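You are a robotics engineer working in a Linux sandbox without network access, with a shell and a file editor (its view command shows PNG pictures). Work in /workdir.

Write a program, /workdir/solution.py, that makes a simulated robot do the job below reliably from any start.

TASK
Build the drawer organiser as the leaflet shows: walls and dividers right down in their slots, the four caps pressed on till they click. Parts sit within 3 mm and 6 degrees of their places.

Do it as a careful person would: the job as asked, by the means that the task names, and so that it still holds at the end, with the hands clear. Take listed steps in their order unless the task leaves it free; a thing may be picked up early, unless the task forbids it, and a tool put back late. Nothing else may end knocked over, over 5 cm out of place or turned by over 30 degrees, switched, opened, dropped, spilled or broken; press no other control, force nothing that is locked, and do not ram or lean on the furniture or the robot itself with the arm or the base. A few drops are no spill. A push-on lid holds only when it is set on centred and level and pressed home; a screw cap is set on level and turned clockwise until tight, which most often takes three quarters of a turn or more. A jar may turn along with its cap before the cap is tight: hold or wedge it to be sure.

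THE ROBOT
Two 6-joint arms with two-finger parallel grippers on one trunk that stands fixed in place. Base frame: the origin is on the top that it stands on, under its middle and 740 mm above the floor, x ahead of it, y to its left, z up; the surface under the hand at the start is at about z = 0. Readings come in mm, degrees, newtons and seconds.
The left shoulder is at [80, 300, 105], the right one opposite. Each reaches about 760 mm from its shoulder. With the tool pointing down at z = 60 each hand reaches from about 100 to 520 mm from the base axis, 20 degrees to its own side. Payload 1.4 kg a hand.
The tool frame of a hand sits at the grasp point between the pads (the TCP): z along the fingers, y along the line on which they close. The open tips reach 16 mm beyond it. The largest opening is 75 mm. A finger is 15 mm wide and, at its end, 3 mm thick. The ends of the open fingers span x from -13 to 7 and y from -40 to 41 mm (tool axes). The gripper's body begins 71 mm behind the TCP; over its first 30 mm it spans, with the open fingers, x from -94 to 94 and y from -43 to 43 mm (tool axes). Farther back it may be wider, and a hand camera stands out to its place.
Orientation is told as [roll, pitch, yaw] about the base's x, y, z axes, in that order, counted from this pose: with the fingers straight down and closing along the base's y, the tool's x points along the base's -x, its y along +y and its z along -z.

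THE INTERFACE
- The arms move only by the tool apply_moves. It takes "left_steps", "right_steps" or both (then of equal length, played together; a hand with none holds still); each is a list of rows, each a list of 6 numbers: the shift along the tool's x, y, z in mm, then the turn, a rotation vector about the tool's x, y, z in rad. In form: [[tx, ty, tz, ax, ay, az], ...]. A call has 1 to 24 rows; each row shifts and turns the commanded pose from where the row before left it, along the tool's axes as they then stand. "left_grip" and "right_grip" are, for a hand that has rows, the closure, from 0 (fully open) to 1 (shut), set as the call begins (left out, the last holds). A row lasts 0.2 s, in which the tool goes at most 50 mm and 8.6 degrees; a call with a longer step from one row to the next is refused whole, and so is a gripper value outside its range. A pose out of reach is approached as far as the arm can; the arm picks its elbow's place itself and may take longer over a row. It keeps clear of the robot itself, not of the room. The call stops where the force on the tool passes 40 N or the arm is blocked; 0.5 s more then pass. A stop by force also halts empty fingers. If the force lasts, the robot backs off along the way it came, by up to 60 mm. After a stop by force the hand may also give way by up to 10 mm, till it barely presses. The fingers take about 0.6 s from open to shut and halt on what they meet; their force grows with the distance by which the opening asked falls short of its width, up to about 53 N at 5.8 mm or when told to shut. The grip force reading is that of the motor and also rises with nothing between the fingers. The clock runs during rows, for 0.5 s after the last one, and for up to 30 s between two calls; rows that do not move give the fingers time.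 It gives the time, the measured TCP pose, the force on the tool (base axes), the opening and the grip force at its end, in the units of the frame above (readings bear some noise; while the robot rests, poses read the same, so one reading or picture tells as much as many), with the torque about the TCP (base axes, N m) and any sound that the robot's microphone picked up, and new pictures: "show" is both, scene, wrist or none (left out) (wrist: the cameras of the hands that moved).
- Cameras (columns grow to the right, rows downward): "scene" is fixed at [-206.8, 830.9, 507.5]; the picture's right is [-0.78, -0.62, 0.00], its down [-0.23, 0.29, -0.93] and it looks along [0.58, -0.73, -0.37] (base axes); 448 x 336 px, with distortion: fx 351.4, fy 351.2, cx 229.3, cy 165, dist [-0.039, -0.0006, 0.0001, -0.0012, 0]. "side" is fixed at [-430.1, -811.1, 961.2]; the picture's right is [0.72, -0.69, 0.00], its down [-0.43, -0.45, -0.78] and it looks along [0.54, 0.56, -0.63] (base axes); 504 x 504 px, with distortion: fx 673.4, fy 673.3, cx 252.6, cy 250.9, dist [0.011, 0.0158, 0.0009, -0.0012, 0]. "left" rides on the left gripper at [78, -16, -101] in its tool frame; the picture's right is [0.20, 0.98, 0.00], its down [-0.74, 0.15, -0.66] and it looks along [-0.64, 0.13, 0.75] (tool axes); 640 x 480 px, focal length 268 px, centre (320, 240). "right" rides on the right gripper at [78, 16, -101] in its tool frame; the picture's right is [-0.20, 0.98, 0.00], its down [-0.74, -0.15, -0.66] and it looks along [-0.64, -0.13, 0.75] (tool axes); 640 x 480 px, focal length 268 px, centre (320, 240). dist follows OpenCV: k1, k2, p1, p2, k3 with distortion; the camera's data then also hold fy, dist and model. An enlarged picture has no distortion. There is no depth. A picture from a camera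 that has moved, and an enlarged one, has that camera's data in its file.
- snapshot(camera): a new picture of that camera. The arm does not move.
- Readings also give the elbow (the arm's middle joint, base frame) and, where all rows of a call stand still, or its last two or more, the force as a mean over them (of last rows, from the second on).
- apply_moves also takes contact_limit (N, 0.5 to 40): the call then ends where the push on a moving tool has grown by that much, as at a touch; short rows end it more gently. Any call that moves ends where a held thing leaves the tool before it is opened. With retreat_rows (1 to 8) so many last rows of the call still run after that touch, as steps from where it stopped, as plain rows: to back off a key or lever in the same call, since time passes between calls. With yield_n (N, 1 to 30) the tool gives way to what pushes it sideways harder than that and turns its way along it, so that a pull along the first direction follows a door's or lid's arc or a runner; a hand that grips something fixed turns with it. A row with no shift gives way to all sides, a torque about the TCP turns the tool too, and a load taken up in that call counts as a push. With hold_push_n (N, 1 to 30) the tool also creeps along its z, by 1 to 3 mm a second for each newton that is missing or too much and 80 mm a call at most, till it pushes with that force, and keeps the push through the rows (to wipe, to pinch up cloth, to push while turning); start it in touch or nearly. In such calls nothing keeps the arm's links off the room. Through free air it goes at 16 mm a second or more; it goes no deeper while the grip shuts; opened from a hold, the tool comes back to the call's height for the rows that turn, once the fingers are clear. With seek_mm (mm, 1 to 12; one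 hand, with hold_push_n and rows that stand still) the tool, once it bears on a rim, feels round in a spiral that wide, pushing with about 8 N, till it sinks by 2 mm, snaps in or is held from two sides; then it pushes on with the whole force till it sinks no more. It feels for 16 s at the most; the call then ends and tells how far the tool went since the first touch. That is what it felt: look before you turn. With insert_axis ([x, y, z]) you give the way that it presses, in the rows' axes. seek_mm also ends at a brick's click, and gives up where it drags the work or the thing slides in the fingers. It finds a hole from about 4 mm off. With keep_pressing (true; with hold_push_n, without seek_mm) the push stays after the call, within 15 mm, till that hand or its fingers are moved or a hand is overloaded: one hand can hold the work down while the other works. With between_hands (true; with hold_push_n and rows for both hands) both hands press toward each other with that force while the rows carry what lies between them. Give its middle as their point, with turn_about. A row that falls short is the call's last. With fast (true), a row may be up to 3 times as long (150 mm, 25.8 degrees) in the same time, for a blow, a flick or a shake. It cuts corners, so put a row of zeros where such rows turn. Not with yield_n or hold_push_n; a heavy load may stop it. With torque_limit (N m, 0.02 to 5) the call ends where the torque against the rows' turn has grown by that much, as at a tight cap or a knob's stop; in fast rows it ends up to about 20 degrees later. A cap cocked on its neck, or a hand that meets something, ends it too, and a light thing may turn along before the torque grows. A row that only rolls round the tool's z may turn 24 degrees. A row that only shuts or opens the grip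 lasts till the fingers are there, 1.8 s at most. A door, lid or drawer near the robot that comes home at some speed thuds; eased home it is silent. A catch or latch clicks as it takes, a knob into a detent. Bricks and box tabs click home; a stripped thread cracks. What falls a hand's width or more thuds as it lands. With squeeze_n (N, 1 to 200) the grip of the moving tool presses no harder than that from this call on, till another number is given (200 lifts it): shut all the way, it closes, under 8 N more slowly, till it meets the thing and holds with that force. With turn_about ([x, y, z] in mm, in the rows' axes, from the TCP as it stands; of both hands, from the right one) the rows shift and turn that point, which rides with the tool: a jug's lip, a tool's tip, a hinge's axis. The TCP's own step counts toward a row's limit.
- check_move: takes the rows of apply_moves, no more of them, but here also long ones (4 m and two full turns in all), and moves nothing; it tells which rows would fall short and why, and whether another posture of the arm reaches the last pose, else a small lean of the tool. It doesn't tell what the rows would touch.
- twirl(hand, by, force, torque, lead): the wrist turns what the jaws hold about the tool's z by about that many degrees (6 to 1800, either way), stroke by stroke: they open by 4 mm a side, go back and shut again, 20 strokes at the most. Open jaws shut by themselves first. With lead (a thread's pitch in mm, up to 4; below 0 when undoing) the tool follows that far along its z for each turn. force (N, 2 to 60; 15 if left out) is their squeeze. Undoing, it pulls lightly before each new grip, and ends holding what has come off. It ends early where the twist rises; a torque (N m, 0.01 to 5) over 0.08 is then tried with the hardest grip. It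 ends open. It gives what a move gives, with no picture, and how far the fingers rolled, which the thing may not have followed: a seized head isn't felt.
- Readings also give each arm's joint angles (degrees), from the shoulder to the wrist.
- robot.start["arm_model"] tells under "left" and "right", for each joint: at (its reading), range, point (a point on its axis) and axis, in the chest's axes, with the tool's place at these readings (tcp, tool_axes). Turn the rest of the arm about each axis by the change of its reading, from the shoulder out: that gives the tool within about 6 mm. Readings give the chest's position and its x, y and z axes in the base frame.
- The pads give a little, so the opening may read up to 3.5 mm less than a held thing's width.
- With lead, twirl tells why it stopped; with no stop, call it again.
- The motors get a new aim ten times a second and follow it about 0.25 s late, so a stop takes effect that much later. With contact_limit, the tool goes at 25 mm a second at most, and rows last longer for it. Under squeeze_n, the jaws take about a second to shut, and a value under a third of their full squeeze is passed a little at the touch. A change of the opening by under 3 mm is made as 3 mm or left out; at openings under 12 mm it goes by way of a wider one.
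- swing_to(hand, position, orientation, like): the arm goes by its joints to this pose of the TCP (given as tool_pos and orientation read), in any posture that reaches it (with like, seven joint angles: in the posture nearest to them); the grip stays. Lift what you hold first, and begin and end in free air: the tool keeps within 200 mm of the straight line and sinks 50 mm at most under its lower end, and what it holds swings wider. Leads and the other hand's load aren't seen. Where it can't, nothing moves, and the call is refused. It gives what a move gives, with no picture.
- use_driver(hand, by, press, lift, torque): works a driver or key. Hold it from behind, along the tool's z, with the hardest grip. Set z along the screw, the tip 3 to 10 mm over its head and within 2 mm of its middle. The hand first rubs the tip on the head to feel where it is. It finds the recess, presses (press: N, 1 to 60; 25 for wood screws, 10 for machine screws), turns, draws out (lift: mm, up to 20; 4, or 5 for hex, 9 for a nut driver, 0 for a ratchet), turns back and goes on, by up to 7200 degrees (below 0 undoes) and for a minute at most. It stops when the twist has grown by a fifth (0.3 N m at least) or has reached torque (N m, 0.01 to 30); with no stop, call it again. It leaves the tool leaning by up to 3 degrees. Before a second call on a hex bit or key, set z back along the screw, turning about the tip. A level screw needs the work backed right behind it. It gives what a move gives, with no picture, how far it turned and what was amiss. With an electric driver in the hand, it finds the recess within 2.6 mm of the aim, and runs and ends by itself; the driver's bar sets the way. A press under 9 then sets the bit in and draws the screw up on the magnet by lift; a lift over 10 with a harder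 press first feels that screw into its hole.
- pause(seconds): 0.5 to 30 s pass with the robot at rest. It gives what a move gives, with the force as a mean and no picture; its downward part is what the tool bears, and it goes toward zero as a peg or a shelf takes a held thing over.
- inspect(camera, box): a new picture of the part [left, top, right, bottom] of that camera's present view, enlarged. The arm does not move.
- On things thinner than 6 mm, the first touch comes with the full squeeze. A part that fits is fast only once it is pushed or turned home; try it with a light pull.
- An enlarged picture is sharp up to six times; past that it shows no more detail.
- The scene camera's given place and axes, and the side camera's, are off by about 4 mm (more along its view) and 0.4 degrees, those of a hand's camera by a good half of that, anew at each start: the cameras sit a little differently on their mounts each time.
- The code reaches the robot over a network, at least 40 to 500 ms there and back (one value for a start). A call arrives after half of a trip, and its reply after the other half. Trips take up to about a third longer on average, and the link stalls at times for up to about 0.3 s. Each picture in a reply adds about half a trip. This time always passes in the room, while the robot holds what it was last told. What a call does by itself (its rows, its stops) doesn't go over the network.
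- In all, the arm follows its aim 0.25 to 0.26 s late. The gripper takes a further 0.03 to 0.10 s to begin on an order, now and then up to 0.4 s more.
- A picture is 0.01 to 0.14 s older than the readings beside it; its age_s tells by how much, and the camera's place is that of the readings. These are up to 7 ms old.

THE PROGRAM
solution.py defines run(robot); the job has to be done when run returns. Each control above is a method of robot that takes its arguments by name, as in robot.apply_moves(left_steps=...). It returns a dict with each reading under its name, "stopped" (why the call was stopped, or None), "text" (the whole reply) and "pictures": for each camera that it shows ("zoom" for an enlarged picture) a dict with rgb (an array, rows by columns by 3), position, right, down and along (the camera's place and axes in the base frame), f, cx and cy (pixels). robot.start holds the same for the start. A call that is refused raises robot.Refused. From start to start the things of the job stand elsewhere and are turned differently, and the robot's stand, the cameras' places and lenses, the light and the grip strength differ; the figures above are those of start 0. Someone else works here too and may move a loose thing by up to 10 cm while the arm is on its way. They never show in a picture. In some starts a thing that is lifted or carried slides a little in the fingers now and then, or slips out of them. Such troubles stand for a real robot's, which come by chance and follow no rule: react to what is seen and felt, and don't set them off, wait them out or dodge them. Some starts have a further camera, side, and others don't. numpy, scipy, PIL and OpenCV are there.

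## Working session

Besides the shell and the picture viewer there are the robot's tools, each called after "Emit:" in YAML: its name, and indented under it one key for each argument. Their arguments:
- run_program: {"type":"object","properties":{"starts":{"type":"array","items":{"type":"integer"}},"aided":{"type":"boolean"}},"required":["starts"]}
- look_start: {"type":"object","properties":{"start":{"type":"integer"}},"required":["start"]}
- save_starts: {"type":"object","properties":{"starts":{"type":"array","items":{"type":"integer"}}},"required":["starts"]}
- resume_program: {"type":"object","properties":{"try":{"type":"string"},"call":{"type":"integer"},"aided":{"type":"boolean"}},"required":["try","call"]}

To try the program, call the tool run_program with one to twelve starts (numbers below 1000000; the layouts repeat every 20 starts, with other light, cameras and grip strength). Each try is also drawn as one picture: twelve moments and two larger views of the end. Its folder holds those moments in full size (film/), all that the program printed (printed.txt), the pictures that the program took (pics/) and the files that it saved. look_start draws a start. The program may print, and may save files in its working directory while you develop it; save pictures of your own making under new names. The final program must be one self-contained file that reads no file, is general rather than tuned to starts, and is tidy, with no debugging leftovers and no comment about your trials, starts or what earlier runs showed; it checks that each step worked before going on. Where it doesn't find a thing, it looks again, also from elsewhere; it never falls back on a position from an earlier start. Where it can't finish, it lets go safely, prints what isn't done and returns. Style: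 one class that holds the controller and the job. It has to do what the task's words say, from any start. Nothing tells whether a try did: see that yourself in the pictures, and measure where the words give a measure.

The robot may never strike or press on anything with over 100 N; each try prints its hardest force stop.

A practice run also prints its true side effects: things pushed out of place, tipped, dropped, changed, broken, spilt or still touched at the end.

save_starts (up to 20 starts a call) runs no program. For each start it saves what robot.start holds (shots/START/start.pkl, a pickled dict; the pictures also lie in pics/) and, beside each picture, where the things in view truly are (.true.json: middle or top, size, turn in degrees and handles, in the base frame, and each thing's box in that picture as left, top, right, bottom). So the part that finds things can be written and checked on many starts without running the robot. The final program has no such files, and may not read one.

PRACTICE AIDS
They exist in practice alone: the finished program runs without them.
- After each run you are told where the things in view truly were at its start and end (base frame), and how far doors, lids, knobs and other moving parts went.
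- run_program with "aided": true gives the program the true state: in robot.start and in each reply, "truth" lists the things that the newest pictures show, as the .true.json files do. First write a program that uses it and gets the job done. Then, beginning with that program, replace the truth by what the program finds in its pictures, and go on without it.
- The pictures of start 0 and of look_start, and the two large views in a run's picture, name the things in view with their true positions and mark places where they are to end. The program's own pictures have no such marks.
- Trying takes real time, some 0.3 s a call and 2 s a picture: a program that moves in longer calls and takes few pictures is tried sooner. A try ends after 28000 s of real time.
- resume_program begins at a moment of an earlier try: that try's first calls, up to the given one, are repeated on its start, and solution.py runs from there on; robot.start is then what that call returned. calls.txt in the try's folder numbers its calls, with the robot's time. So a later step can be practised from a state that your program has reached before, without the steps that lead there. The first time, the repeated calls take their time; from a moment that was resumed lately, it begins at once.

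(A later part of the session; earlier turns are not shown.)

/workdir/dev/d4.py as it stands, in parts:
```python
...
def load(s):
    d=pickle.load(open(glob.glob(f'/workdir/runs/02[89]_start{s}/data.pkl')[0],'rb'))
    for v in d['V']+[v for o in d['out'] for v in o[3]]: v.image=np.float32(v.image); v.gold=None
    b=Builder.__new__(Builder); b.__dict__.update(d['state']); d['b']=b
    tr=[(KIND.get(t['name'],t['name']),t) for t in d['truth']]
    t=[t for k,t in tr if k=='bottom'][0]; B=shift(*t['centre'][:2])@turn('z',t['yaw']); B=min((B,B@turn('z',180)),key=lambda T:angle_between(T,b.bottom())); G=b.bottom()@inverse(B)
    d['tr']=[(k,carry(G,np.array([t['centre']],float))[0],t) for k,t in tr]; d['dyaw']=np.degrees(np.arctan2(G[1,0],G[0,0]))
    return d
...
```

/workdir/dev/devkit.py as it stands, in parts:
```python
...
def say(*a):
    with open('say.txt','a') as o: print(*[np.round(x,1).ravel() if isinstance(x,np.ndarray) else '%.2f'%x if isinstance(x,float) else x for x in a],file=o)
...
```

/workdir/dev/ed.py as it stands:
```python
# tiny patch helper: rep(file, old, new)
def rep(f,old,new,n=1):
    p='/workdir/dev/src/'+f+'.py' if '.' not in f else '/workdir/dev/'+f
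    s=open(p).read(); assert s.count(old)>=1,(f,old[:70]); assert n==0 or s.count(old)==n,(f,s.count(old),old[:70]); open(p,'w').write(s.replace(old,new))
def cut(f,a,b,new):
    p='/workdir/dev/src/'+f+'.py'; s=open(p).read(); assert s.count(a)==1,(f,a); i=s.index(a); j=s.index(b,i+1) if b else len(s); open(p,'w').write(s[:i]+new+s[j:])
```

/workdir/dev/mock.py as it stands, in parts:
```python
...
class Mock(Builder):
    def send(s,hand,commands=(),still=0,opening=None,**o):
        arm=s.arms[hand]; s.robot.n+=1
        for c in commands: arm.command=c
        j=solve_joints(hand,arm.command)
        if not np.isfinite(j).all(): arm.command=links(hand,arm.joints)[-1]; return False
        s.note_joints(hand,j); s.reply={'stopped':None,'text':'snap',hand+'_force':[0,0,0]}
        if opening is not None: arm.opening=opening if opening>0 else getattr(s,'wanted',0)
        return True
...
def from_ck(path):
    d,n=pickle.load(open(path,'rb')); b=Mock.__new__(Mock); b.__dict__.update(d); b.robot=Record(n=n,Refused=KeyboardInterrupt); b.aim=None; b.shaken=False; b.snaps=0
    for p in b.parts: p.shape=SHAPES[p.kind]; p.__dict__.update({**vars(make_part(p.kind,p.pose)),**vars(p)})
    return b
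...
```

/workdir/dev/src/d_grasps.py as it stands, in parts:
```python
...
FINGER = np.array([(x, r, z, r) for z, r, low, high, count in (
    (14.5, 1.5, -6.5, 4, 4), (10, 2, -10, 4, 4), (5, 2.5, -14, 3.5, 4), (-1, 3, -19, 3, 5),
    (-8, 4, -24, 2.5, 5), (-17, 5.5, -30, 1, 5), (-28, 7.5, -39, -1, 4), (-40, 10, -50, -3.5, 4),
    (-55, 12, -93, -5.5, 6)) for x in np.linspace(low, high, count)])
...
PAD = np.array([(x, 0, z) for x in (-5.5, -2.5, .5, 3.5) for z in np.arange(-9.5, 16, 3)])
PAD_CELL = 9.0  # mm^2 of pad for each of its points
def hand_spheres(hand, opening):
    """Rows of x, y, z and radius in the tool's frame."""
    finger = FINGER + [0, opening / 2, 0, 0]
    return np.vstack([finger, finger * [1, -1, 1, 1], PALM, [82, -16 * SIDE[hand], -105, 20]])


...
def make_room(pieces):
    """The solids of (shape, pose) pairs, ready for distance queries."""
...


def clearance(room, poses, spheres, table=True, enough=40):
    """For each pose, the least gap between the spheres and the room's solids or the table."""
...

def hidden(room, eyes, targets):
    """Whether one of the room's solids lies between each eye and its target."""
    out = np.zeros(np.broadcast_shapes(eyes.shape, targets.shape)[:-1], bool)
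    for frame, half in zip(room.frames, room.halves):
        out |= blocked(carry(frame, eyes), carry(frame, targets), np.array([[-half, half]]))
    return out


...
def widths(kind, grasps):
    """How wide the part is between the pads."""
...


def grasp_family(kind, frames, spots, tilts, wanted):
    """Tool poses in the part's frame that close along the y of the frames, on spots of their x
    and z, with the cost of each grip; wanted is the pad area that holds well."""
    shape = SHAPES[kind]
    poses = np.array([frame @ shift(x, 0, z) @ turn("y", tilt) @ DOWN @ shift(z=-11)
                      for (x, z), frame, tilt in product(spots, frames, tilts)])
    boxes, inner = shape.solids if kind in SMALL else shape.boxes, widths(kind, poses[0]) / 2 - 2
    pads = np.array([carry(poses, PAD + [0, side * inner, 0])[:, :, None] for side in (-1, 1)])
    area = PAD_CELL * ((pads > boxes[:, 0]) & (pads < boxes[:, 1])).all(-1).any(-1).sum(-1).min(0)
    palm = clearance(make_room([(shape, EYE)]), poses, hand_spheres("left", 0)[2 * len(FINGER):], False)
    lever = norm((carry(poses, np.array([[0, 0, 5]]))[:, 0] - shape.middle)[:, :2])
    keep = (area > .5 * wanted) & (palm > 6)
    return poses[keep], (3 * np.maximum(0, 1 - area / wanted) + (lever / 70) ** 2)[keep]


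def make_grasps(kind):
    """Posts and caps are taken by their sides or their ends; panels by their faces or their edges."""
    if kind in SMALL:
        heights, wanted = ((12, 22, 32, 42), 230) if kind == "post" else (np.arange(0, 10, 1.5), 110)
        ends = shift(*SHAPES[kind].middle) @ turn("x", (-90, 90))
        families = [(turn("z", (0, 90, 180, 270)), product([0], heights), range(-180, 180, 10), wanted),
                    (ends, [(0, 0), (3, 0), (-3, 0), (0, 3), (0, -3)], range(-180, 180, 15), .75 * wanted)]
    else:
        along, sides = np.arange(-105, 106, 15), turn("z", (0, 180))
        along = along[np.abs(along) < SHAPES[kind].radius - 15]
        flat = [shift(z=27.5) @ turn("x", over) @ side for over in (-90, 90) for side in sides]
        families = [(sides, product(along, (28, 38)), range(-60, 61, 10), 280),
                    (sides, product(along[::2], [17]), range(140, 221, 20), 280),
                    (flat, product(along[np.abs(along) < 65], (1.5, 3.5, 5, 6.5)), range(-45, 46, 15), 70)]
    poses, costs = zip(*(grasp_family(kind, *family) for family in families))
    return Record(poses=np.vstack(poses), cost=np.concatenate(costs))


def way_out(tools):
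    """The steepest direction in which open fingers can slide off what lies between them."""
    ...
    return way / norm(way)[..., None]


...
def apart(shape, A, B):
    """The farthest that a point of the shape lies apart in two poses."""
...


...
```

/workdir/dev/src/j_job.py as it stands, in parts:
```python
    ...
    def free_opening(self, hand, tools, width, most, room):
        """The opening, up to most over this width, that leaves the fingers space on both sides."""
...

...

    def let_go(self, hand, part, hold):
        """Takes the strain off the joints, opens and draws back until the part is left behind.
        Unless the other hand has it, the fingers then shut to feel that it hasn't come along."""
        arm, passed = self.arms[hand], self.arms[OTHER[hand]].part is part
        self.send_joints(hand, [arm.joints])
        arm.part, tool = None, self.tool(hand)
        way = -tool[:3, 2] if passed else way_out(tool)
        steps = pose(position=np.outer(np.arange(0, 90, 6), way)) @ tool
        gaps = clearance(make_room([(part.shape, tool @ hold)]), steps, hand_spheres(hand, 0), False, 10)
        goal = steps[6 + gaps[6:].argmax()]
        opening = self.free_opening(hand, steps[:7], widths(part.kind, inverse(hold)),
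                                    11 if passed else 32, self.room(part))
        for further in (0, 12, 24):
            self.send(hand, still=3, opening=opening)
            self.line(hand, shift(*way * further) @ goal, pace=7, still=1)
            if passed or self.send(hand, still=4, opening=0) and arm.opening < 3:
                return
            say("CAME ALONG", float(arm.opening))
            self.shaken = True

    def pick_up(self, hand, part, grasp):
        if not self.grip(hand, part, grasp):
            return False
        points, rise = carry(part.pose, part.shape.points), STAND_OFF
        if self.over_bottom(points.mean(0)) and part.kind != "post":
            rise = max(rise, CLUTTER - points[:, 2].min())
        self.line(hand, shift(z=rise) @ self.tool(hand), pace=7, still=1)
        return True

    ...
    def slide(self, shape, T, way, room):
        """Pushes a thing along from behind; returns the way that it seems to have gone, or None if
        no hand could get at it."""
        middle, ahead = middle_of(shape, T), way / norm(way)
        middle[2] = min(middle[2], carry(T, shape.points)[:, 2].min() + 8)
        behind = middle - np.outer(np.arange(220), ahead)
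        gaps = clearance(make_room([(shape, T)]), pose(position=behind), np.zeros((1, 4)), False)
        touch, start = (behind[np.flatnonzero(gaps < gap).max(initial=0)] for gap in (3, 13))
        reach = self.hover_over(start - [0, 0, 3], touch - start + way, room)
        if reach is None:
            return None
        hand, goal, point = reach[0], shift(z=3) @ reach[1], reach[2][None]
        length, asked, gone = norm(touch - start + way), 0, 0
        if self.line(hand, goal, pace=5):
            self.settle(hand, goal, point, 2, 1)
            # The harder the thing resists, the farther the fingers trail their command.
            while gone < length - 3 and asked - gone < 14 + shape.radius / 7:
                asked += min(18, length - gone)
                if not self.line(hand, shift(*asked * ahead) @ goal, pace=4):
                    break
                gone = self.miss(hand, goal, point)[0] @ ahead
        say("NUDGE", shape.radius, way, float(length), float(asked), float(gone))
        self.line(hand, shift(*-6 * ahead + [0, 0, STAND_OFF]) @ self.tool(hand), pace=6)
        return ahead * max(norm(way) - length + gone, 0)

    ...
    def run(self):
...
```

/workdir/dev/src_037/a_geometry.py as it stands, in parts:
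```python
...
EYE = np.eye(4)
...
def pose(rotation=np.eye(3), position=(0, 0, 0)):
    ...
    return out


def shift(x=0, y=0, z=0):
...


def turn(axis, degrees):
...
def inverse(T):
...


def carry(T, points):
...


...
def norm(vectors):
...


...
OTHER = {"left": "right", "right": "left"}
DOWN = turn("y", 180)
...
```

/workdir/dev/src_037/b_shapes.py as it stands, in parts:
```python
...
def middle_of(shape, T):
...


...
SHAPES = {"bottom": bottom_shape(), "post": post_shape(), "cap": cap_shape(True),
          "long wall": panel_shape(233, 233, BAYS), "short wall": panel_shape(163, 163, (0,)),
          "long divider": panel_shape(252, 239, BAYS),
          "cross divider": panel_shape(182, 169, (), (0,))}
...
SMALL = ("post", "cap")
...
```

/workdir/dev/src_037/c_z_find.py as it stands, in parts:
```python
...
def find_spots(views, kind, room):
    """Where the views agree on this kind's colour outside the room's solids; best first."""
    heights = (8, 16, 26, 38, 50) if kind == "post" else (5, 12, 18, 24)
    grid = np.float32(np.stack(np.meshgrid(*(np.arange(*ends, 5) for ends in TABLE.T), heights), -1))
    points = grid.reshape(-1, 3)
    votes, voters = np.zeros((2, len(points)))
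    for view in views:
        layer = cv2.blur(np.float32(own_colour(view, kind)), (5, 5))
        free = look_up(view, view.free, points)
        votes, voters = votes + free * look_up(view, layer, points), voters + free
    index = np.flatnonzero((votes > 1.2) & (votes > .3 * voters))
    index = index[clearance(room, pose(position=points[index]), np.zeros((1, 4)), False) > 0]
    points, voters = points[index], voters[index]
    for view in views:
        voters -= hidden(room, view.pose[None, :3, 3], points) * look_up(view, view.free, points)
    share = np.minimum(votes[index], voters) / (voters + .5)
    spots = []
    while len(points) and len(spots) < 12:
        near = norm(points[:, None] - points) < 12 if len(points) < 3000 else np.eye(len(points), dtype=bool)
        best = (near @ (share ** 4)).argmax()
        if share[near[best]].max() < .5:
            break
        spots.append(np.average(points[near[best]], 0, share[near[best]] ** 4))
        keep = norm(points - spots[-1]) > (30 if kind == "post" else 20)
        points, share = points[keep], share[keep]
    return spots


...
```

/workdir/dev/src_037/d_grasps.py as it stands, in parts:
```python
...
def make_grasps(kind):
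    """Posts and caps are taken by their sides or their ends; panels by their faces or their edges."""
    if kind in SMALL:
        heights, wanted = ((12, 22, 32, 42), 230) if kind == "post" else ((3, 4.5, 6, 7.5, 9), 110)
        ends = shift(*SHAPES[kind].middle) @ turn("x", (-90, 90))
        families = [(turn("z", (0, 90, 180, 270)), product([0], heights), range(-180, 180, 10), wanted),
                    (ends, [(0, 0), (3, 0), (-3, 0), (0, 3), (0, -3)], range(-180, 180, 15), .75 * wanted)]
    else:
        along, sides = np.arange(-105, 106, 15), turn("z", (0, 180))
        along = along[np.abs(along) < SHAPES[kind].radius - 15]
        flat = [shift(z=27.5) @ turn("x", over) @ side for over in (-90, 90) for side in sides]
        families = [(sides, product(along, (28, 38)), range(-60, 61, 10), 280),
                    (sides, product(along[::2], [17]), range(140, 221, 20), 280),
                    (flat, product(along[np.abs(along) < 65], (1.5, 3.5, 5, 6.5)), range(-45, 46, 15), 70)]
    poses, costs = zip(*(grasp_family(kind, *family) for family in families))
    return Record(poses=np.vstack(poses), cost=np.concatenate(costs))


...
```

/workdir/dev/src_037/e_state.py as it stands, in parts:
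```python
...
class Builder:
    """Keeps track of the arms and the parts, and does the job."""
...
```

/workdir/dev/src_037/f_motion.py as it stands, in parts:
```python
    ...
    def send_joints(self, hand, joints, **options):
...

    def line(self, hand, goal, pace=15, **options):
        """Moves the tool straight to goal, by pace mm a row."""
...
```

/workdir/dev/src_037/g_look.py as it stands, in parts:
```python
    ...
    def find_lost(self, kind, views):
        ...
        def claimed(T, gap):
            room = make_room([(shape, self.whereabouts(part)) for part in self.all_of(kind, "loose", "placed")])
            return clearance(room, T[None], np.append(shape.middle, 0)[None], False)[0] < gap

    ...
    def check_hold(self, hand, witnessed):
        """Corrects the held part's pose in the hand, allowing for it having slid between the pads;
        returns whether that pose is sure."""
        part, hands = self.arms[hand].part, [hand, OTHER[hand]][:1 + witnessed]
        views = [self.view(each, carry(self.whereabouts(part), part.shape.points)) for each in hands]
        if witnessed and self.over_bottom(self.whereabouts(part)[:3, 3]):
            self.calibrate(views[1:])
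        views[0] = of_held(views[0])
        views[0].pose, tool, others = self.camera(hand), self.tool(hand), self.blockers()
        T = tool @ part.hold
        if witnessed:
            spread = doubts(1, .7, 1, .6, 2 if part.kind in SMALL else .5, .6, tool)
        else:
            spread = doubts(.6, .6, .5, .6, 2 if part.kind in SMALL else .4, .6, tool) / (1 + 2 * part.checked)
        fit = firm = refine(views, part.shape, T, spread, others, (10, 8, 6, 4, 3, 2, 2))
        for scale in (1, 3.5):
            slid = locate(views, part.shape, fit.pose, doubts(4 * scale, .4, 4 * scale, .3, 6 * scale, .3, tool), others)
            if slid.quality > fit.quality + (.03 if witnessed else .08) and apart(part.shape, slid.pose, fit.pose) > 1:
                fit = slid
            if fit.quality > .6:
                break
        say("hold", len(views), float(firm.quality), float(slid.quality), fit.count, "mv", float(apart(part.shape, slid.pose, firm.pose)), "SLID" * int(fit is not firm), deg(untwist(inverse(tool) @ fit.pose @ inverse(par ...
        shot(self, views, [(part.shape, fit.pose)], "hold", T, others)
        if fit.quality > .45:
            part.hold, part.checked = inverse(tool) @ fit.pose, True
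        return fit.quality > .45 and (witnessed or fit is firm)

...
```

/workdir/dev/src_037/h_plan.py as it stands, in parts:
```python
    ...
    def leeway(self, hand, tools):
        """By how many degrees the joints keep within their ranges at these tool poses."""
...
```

```bash
cd /workdir/runs/038_start195; ls o06[3-7]*; python3 - <<'EOF'
import cv2,glob,numpy as np
ims=[cv2.imread(f) for f in sorted(glob.glob('o06[3-7]*hold.jpg'))[:3]]
ims=[cv2.resize(i,(1000,375)) for i in ims]
cv2.imwrite('/workdir/dev/m.png',np.vstack(ims))
EOF
grep -n -A14 'PLAN 632' say.txt | cut -c1-130
```

```text
o0632_plate.jpg
o0636_sight.jpg
o0644_plate.jpg
o0645_plate.jpg
o0647_hold.jpg
o0653_plate.jpg
o0654_plate.jpg
o0656_hold.jpg
o0662_plate.jpg
o0663_plate.jpg
o0665_hold.jpg
o0673_hold.jpg
275:PLAN 632 cap loose [541.  95.  10.] -> [123.  88.] left put 3.67 t25 cpu55 mb461
276-sight cap left q 0.87 50 [ 0.4  0.1 -0.2 -0.  -0.2  0.9]
277-grip miss [ 0.1 -0.6 -0.4]
278-width 22.90
279-PLAN 640 cap held [541.  95.  10.] -> [123.  88.] left put 3.87 t25 cpu56 mb461
280-witness [1.1] [ -11.3 -255.2   61.9]
281-plate right 0.82 1173 1 [0.9 0.1 0.2]
282-plate left 0.86 363 0 [ 0.2  0.2 -0. ]
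283-hold 2 0.56 0.64 87 mv 30.33 SLID [ 9.8  1.2 28.1  0.   8.5 -0.1]
284-FAILED 647
285-PLAN 647 cap held [541.  95.  10.] -> [123.  88.] left put 4.41 t25 cpu57 mb461
286-witness [-0.1] [ -10.1 -228.6   49.1]
287-plate right 0.86 199 1 [ 0.6 -0.   0. ]
288-plate left 0.85 369 0 [-0.2  0.2 -0.1]
289-hold 2 0.17 0.59 96 mv 25.00 SLID [11.5 -0.  21.4 -0.1  6.1 -0.3]
```

View /workdir/dev/m.png

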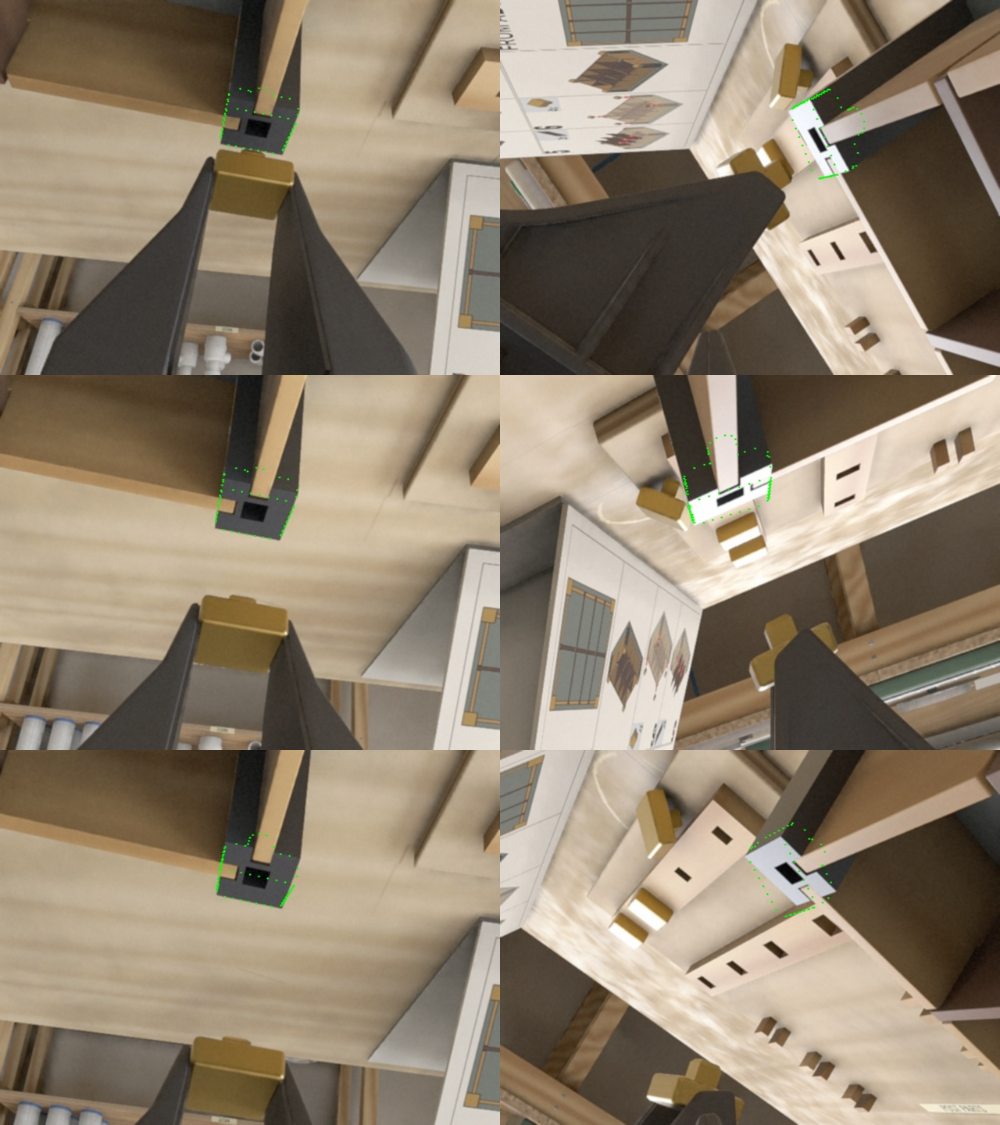

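```bash
cd /workdir/dev; export OMP_NUM_THREADS=1 OPENBLAS_NUM_THREADS=1; python3 - <<'EOF'
from ed import *
cut('j_job','    def let_go(self, hand, part, hold):','    def pick_up(', '''    def retreat(self, hand, part, hold, ways):
        """Tool poses along the first of these ways that the arm can follow freely, up to where
        the fingers can shut clear of the part."""
        tool, room, options = self.tool(hand), self.room(part), []
        own, ajar = make_room([(part.shape, tool @ hold)]), hand_spheres(hand, widths(part.kind, inverse(hold)) + 11)
        for way in ways:
            steps = pose(position=np.outer(np.arange(0, 100, 6), way)) @ tool
            steps = steps[:7 + clearance(own, steps[6:], hand_spheres(hand, 0), False, 10).argmax()]
            ease = min(3, self.leeway(hand, steps).min() - 2, clearance(room, steps[2:], ajar).min(),
                       clearance(own, steps[2:], ajar).min())
            options.append((ease - len(options) / 10, steps))
        return max(options, key=lambda option: option[0])[1]

    def let_go(self, hand, part, hold):
        """Takes the strain off the joints, opens and draws back until the part is left behind.
        Unless the other hand has it, the fingers then shut to feel that it hasn't come along."""
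        arm, passed = self.arms[hand], self.arms[OTHER[hand]].part is part
        self.send_joints(hand, [arm.joints])
        arm.part, tool = None, self.tool(hand)
        fan = tool @ turn("y", (0, 25, -25, 50, -50, 70, -70)) @ inverse(tool)
        steps = self.retreat(hand, part, hold, [-tool[:3, 2]] if passed else fan[:, :3, :3] @ way_out(tool))
        opening = self.free_opening(hand, steps, widths(part.kind, inverse(hold)),
                                    11 if passed else 32, self.room(part))
        self.send(hand, still=3, opening=opening)
        for further in (0, 2, 4):
            self.line(hand, shift(*further * (steps[1] - steps[0])[:3, 3]) @ steps[-1], pace=7, still=1)
            if passed or self.send(hand, still=4, opening=0) and arm.opening < 3:
                return
            say("CAME ALONG", float(arm.opening))
            self.shaken = True
            self.send(hand, still=4, opening=opening)

''')
cut('d_grasps','def grasp_family(','def make_grasps(','''def pad_area(kind, grasps):
    """How much of a pad's area bears on the part."""
    boxes = SHAPES[kind].solids if kind in SMALL else SHAPES[kind].boxes
    inner = widths(kind, grasps[0]) / 2 - 2
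    pads = np.array([carry(grasps, PAD + [0, side * inner, 0])[:, :, None] for side in (-1, 1)])
    return PAD_CELL * ((pads > boxes[:, 0]) & (pads < boxes[:, 1])).all(-1).any(-1).sum(-1).min(0)


def grasp_family(kind, frames, spots, tilts, wanted):
    """Tool poses in the part's frame that close along the y of the frames, on spots of their x
    and z, with the cost of each grip; wanted is the pad area that holds well."""
    shape = SHAPES[kind]
    poses = np.array([frame @ shift(x, 0, z) @ turn("y", tilt) @ DOWN @ shift(z=-11)
                      for (x, z), frame, tilt in product(spots, frames, tilts)])
    area = pad_area(kind, poses)
    palm = clearance(make_room([(shape, EYE)]), poses, hand_spheres("left", 0)[2 * len(FINGER):], False)
    lever = norm((carry(poses, np.array([[0, 0, 5]]))[:, 0] - shape.middle)[:, :2])
    keep = (area > .5 * wanted) & (palm > 6)
    return poses[keep], (3 * np.maximum(0, 1 - area / wanted) + (lever / 70) ** 2)[keep]


''')
rep('g_look','''            if slid.quality > fit.quality + (.03 if witnessed else .08) and apart(part.shape, slid.pose, fit.pose) > 1:
                fit = slid
''','''            between = clearance(make_room([(part.shape, slid.pose)]), tool[None], BETWEEN, False)[0] < 1
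            if (between and slid.quality > fit.quality + (.03 if witnessed else .07) * scale
                    and apart(part.shape, slid.pose, fit.pose) > 1):
                fit = slid
''')
EOF
grep -n "PAD\b\|PAD " src/*.py
```

```text
src/d_grasps.py:11:PAD = np.array([(x, 0, z) for x in (-5.5, -2.5, .5, 3.5) for z in np.arange(-9.5, 16, 3)])
src/d_grasps.py:88:    pads = np.array([carry(grasps, PAD + [0, side * inner, 0])[:, :, None] for side in (-1, 1)])
```

```bash
cd /workdir/dev; export OMP_NUM_THREADS=1 OPENBLAS_NUM_THREADS=1; cp src_037/d_grasps.py src/d_grasps.py; python3 - <<'EOF'
from ed import *
rep('d_grasps','else ((3, 4.5, 6, 7.5, 9), 110)','else (np.arange(0, 10, 1.5), 110)')
rep('g_look','''            between = clearance(make_room([(part.shape, slid.pose)]), tool[None], BETWEEN, False)[0] < 1
            if (between and slid.quality > fit.quality + (.03 if witnessed else .07) * scale
                    and apart(part.shape, slid.pose, fit.pose) > 1):
''','''            if (slid.quality > fit.quality + (.03 if witnessed else .07) * scale
                    and apart(part.shape, slid.pose, fit.pose) > 1
                    and gaps_at(make_room([(part.shape, slid.pose)]), carry(tool, PAD)).min() < 2):
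''')
rep('d_grasps','''def hidden(room''','''def gaps_at(room, points):
    """How far each point is from the room's solids."""
    return clearance(room, pose(position=points), np.zeros((1, 4)), False)


def hidden(room''')
rep('c_z_find','clearance(room, pose(position=points[index]), np.zeros((1, 4)), False) > 0','gaps_at(room, points[index]) > 0')
rep('j_job','clearance(make_room([(shape, T)]), pose(position=behind), np.zeros((1, 4)), False)','gaps_at(make_room([(shape, T)]), behind)')
rep('g_look','return clearance(room, T[None], np.append(shape.middle, 0)[None], False)[0] < gap','return gaps_at(room, middle_of(shape, T[None]))[0] < gap')
EOF
cat > t.py <<'EOF'
from mock import *
import dbg
_r=Builder.retreat
def retreat(s,hand,part,hold,ways):
    st=_r(s,hand,part,hold,ways); w=(st[1]-st[0])[:3,3]/6
    print('  retreat',part.kind,hand,int(np.argmax(np.array(ways)@w)),len(st)*6-6,np.round(s.leeway(hand,st).min(),1)); return st
Builder.retreat=retreat
b=from_ck(sys.argv[1]); b.get_bearings=b.survey=lambda:0
b.run()
EOF
for s in 181 195; do timeout 280 python3 t.py ../runs/038_start$s/ck_postpost.pkl 2>&1 | grep 'retreat\|built\|Not\|Error\|line' | tr '\n' ';' | sed 's/  retreat//g' & done; wait; echo; grep -h SLID ../runs/03[678]*/say.txt | awk '$7>12' | cut -c1-100
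```

```text
 post left 2 60 16.6; post left 0 54 8.2; post left 0 54 13.6; post left 0 54 24.6; short wall left 0 48 33.4; long wall left 0 48 17.2; short wall right 0 48 22.3; long wall left 0 48 23.4; long divider left 0 48 16.8; cross divider right 0 48 24.1; cross divider right 0 48 19.2; cross divider right 0 48 25.7; cap left 0 36 22.3; cap left 0 36 23.7; cap left 0 36 13.4; cap left 0 36 35.4;The organiser is built.; post left 0 54 9.6; post right 0 36 53.9; post left 0 48 22.2; post left 0 48 8.9; short wall right 0 48 23.1; long wall left 0 48 16.6; long wall left 0 48 21.9; short wall right 0 48 22.0; long divider left 0 48 20.9; cross divider right 0 48 20.1; cross divider right 0 48 26.3; cross divider right 0 48 17.4; cap left 0 36 12.3; cap left 0 36 32.7; cap left 0 36 15.8; cap left 0 36 29.9;The organiser is built.;
hold 2 0.30 0.85 298 mv 17.84 SLID [ 4.2  0.2 -3.7  0.3  6.9 -0.3]
hold 2 0.30 0.76 259 mv 18.55 SLID [ 8.6  0.2  2.1  0.3  5.5 -0.1]
hold 1 0.63 0.86 96 mv 17.60 SLID [0.3 0.2 6.7 0.6 5.6 0.4]
hold 2 0.20 0.80 212 mv 17.62 SLID [ 5.   0.4 -0.2 -0.   7.1 -0.3]
hold 1 0.45 0.91 82 mv 24.64 SLID [-0.8 -0.  21.6 -0.5 -2.  -0.2]
hold 1 0.56 0.84 82 mv 17.24 SLID [ 0.  -0.1  6.5  0.2 -5.4 -0. ]
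hold 1 0.30 0.43 90 mv 30.18 SLID [14.8  0.5 13.1  0.5  7.3  0.1]
hold 2 0.19 0.82 202 mv 58.15 SLID [  2.4   0.8  31.5  -0.1 -18.1   0.3]
hold 1 0.68 0.91 77 mv 13.21 SLID [-2.9  0.3  6.2 -0.4 -4.7  0.3]
hold 1 0.50 0.88 77 mv 14.33 SLID [13.7  0.6 -3.4  0.3  0.3  0.1]
hold 2 0.51 0.79 367 mv 12.65 SLID [ 7.3 -0.6 11.   0.1 -0.3 -0.1]
hold 2 0.39 0.88 207 mv 23.40 SLID [ 7.9  0.2 21.5 -0.1  0.2 -0. ]
hold 2 0.33 0.82 299 mv 18.53 SLID [ 0.9 -0.4 17.6  0.3 -4.2  0.2]
hold 2 0.56 0.64 87 mv 30.33 SLID [ 9.8  1.2 28.1  0.   8.5 -0.1]
hold 2 0.17 0.59 96 mv 25.00 SLID [11.5 -0.  21.4 -0.1  6.1 -0.3]
hold 2 0.10 0.47 85 mv 29.68 SLID [14.5 -0.5 20.6  0.4 19.8  0.1]
hold 2 0.07 0.21 83 mv 51.64 SLID [-41.3   0.3 -24.6   0.4  17.3   0.6]
```

```bash
cd /workdir/dev; python3 - <<'EOF'
from ed import *
rep('g_look','(.03 if witnessed else .07) * scale','(.03 if witnessed else .08)')
EOF
cd ../runs/038_start183; ls pics | head -30 | tr '\n' ' '; python3 - <<'EOF'
import cv2,glob,numpy as np
fs=sorted(glob.glob('pics/0[01]*_left.png')+glob.glob('pics/0[01]*_right.png'))
print(fs)
EOF
cat /workdir/shots/3/pics/000_scene.true.json | head -c 900
```

```text
000_left.json 000_left.png 000_right.json 000_right.png 000_scene.json 000_scene.png 000_side.json 000_side.png 006_left.json 006_left.png 009_left.json 009_left.png 012_left.json 012_left.png 015_left.json 015_left.png 017_left.json 017_left.png 021_left.json 021_left.png 025_left.json 025_left.png 029_left.json 029_left.png 033_left.json 033_left.png 037_left.json 037_left.png 041_left.json 041_left.png ['pics/000_left.png', 'pics/000_right.png', 'pics/006_left.png', 'pics/009_left.png', 'pics/012_left.png', 'pics/015_left.png', 'pics/017_left.png']
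{"time_s": 0.0, "things": [{"name": "organiser bottom", "centre": [360.0, -50.0, 6.0], "size": [270.0, 200.0, 12.0], "yaw": -90.0, "tilt": 0, "foot_top_z": [0.0, 12.0], "box": [215, 189, 306, 215]}, {"name": "corner post", "centre": [398.0, 350.0, 41.0], "size": [24.0, 24.0, 64.0], "yaw": -93.0, "tilt": 0, "foot_top_z": [10.0, 73.0], "box": [148, 212, 162, 238]}, {"name": "corner post", "centre": [524.0, 85.0, 32.0], "size": [24.0, 24.0, 64.0], "yaw": -73.0, "tilt": 0, "foot_top_z": [0.0, 64.0], "box": [189, 183, 200, 202]}, {"name": "corner post", "centre": [392.0, 226.0, 41.0], "size": [24.0, 24.0, 64.0], "yaw": -93.0, "tilt": 0, "foot_top_z": [10.0, 73.0], "box": [186, 200, 199, 218]}, {"name": "corner post", "centre": [389.0, 164.0, 41.0], "size": [24.0, 24.0, 64.0], "yaw": -93.0, "tilt": 0, "foot_top_z": [10.0, 73.0], "box": [203, 195, 215, 215]}, {"name": "long organiser wall", "ce
```

View /workdir/runs/038_start195/film.png

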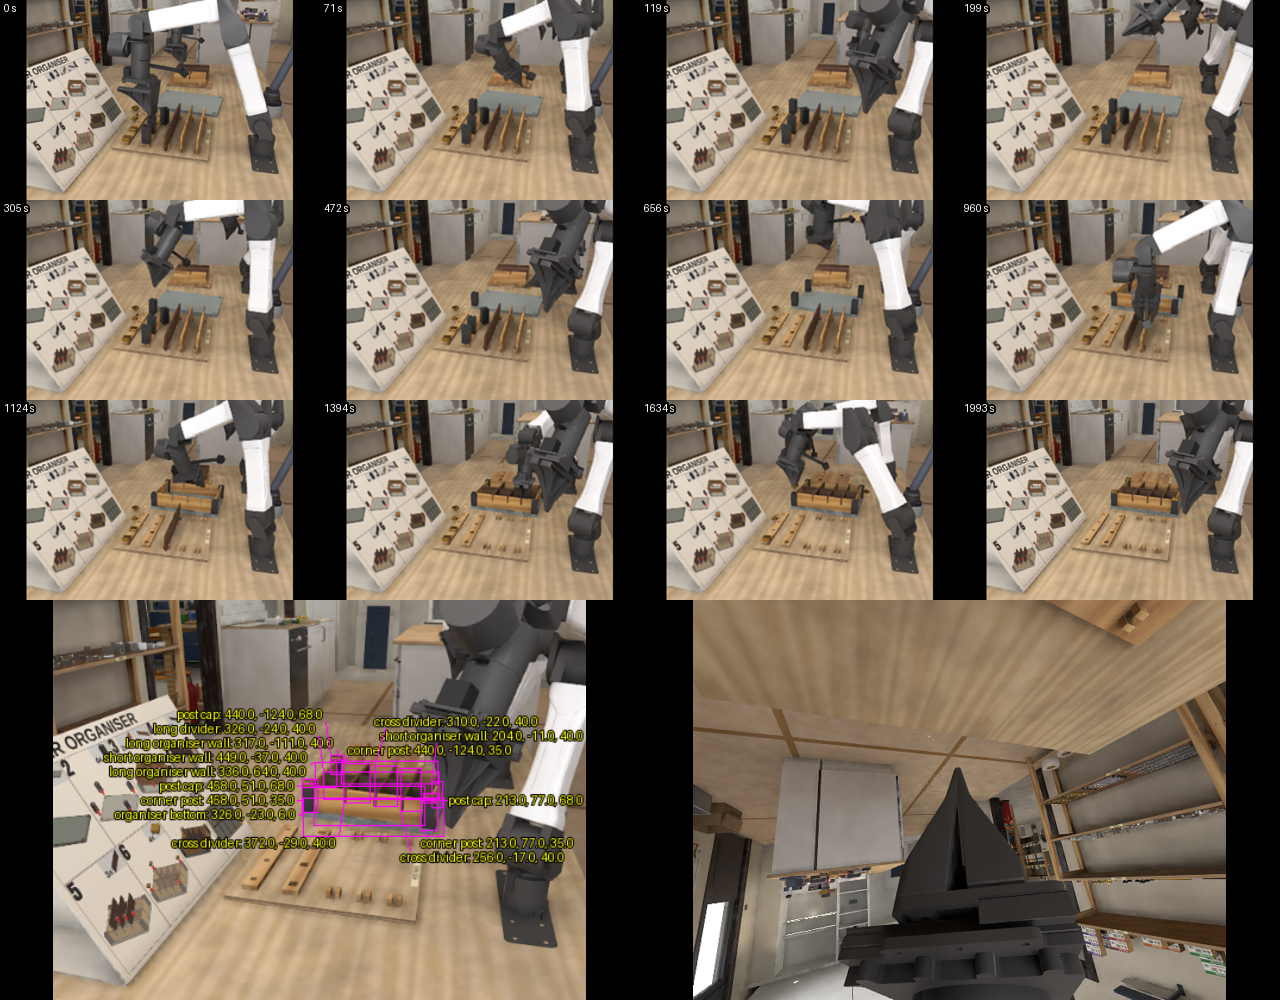

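```bash
cd /workdir/runs/038_start183; python3 - <<'EOF'
import cv2,glob,numpy as np
fs=['pics/025_left.png','pics/033_left.png','pics/037_left.png','pics/041_left.png']
ims=[cv2.imread(f) for f in fs]
cv2.imwrite('/workdir/dev/m.png',np.vstack([np.hstack(ims[:2]),np.hstack(ims[2:])]))
EOF
ls /workdir/runs | grep -c . ; ls /workdir/*.png /workdir/dev/*.png /workdir/start0 2>/dev/null
```

```text
105
/workdir/dev/m.png
/workdir/dev/m2.png

/workdir/start0:
pics
```

View /workdir/dev/m.png

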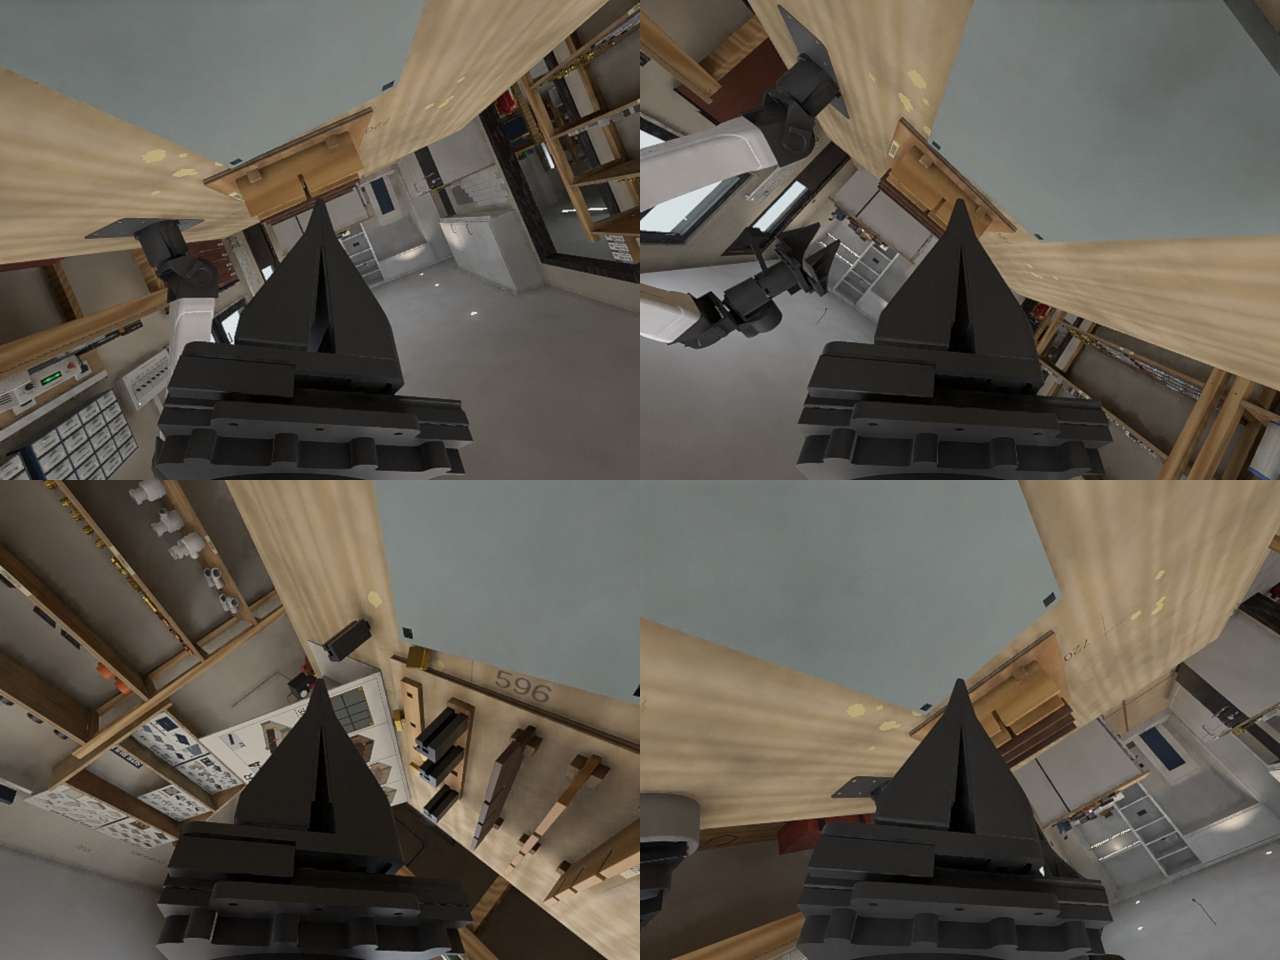

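```bash
cd /workdir/runs; grep -H '^sight' 03[678]*/say.txt | awk '{for(i=1;i<=NF;i++) if($i=="q" && $(i+1)<0.5) print}' | cut -c1-100; echo; grep -H '^plate' 03[678]*/say.txt | awk '$5>=5' | grep -v start160 | cut -c1-100; echo; grep -H '^rack again' 03[678]*/say.txt | grep -v start160| cut -c1-100;  grep -H 'NO PLATE' 03[678]*/say.txt | grep -v start160| cut -c1-100
```

```text
036_start147/say.txt:sight cap right q 0.02 50 [ 0.1 -0.2 -0.  -0.  -0.   0. ]
036_start150/say.txt:sight post left q 0.19 167 [-4.9  1.1  1.1  3.4  1.   5. ]
037_start168/say.txt:sight cap left q 0.49 92 [ 0.   0.1  0.1 -1.  -0.7  0. ]
038_start180/say.txt:sight long wall right q 0.23 128 [-0.3  2.8  0.3 -1.6 -1.4 -2.2]
038_start184/say.txt:sight cap right q 0.16 48 [-4.3  4.9  0.7  0.8 -3.1  1.8]
038_start186/say.txt:sight cap right q 0.00 0 [0. 0. 0. 0. 0. 0.]

037_start179/say.txt:plate right 0.79 970 5 [-5.3  5.7  0.6]
037_start179/say.txt:plate left 0.82 231 5 [ 7.2 -7.8 -0.3]
038_start180/say.txt:plate left 0.51 1253 5 [-1.8  9.6  0.3]
038_start195/say.txt:plate right 0.81 1204 5 [ 1.4 -1.7 -0.1]

036_start144/say.txt:rack again 0.25 0.53 780 [ -1.6 -13.6  -0.4]
036_start147/say.txt:rack again 0.33 0.32 589 [-0.3 -0.5  0.5]
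038_start184/say.txt:rack again 0.34 0.32 1352 [-2.3  0.7  1.2]
036_start144/say.txt:NO PLATE right 0.13 784
038_start181/say.txt:NO PLATE left 0.26 216
038_start181/say.txt:NO PLATE left 0.26 222
```

```bash
cd /workdir/dev; cat > t2.py <<'EOF'
import pickle,glob,numpy as np,sys
for d in sorted(glob.glob('/workdir/runs/03[678]_*')):
    last={};out=[]
    prev=None
    for f in sorted(glob.glob(d+'/v*.pkl')):
        p=pickle.load(open(f,'rb')); tr=p['truth']
        if not tr: continue
        th=tr['things'] if isinstance(tr,dict) else tr
        n=int(f.split('/')[-1][1:5])
        for t in th:
            if t['name']=='organiser bottom':
                c=np.array(t['centre'])
                if 'b' in last and np.linalg.norm(c-last['b'])>6: out.append('bottom@%d %s'%(n,(c-last['b'])[:2]))
                last['b']=c
    print(d[-12:],out)
EOF
python3 t2.py | grep -v '\[\]$'
```

```text
036_start154 ['bottom@163 [-9. 20.]', 'bottom@517 [-29.  21.]']
036_start158 ['bottom@165 [-31.   5.]']
037_start160 ['bottom@496 [-7. 11.]', 'bottom@577 [ -6. -20.]']
037_start170 ['bottom@1195 [-6. -2.]']
038_start197 ['bottom@168 [-18.  -4.]']
```

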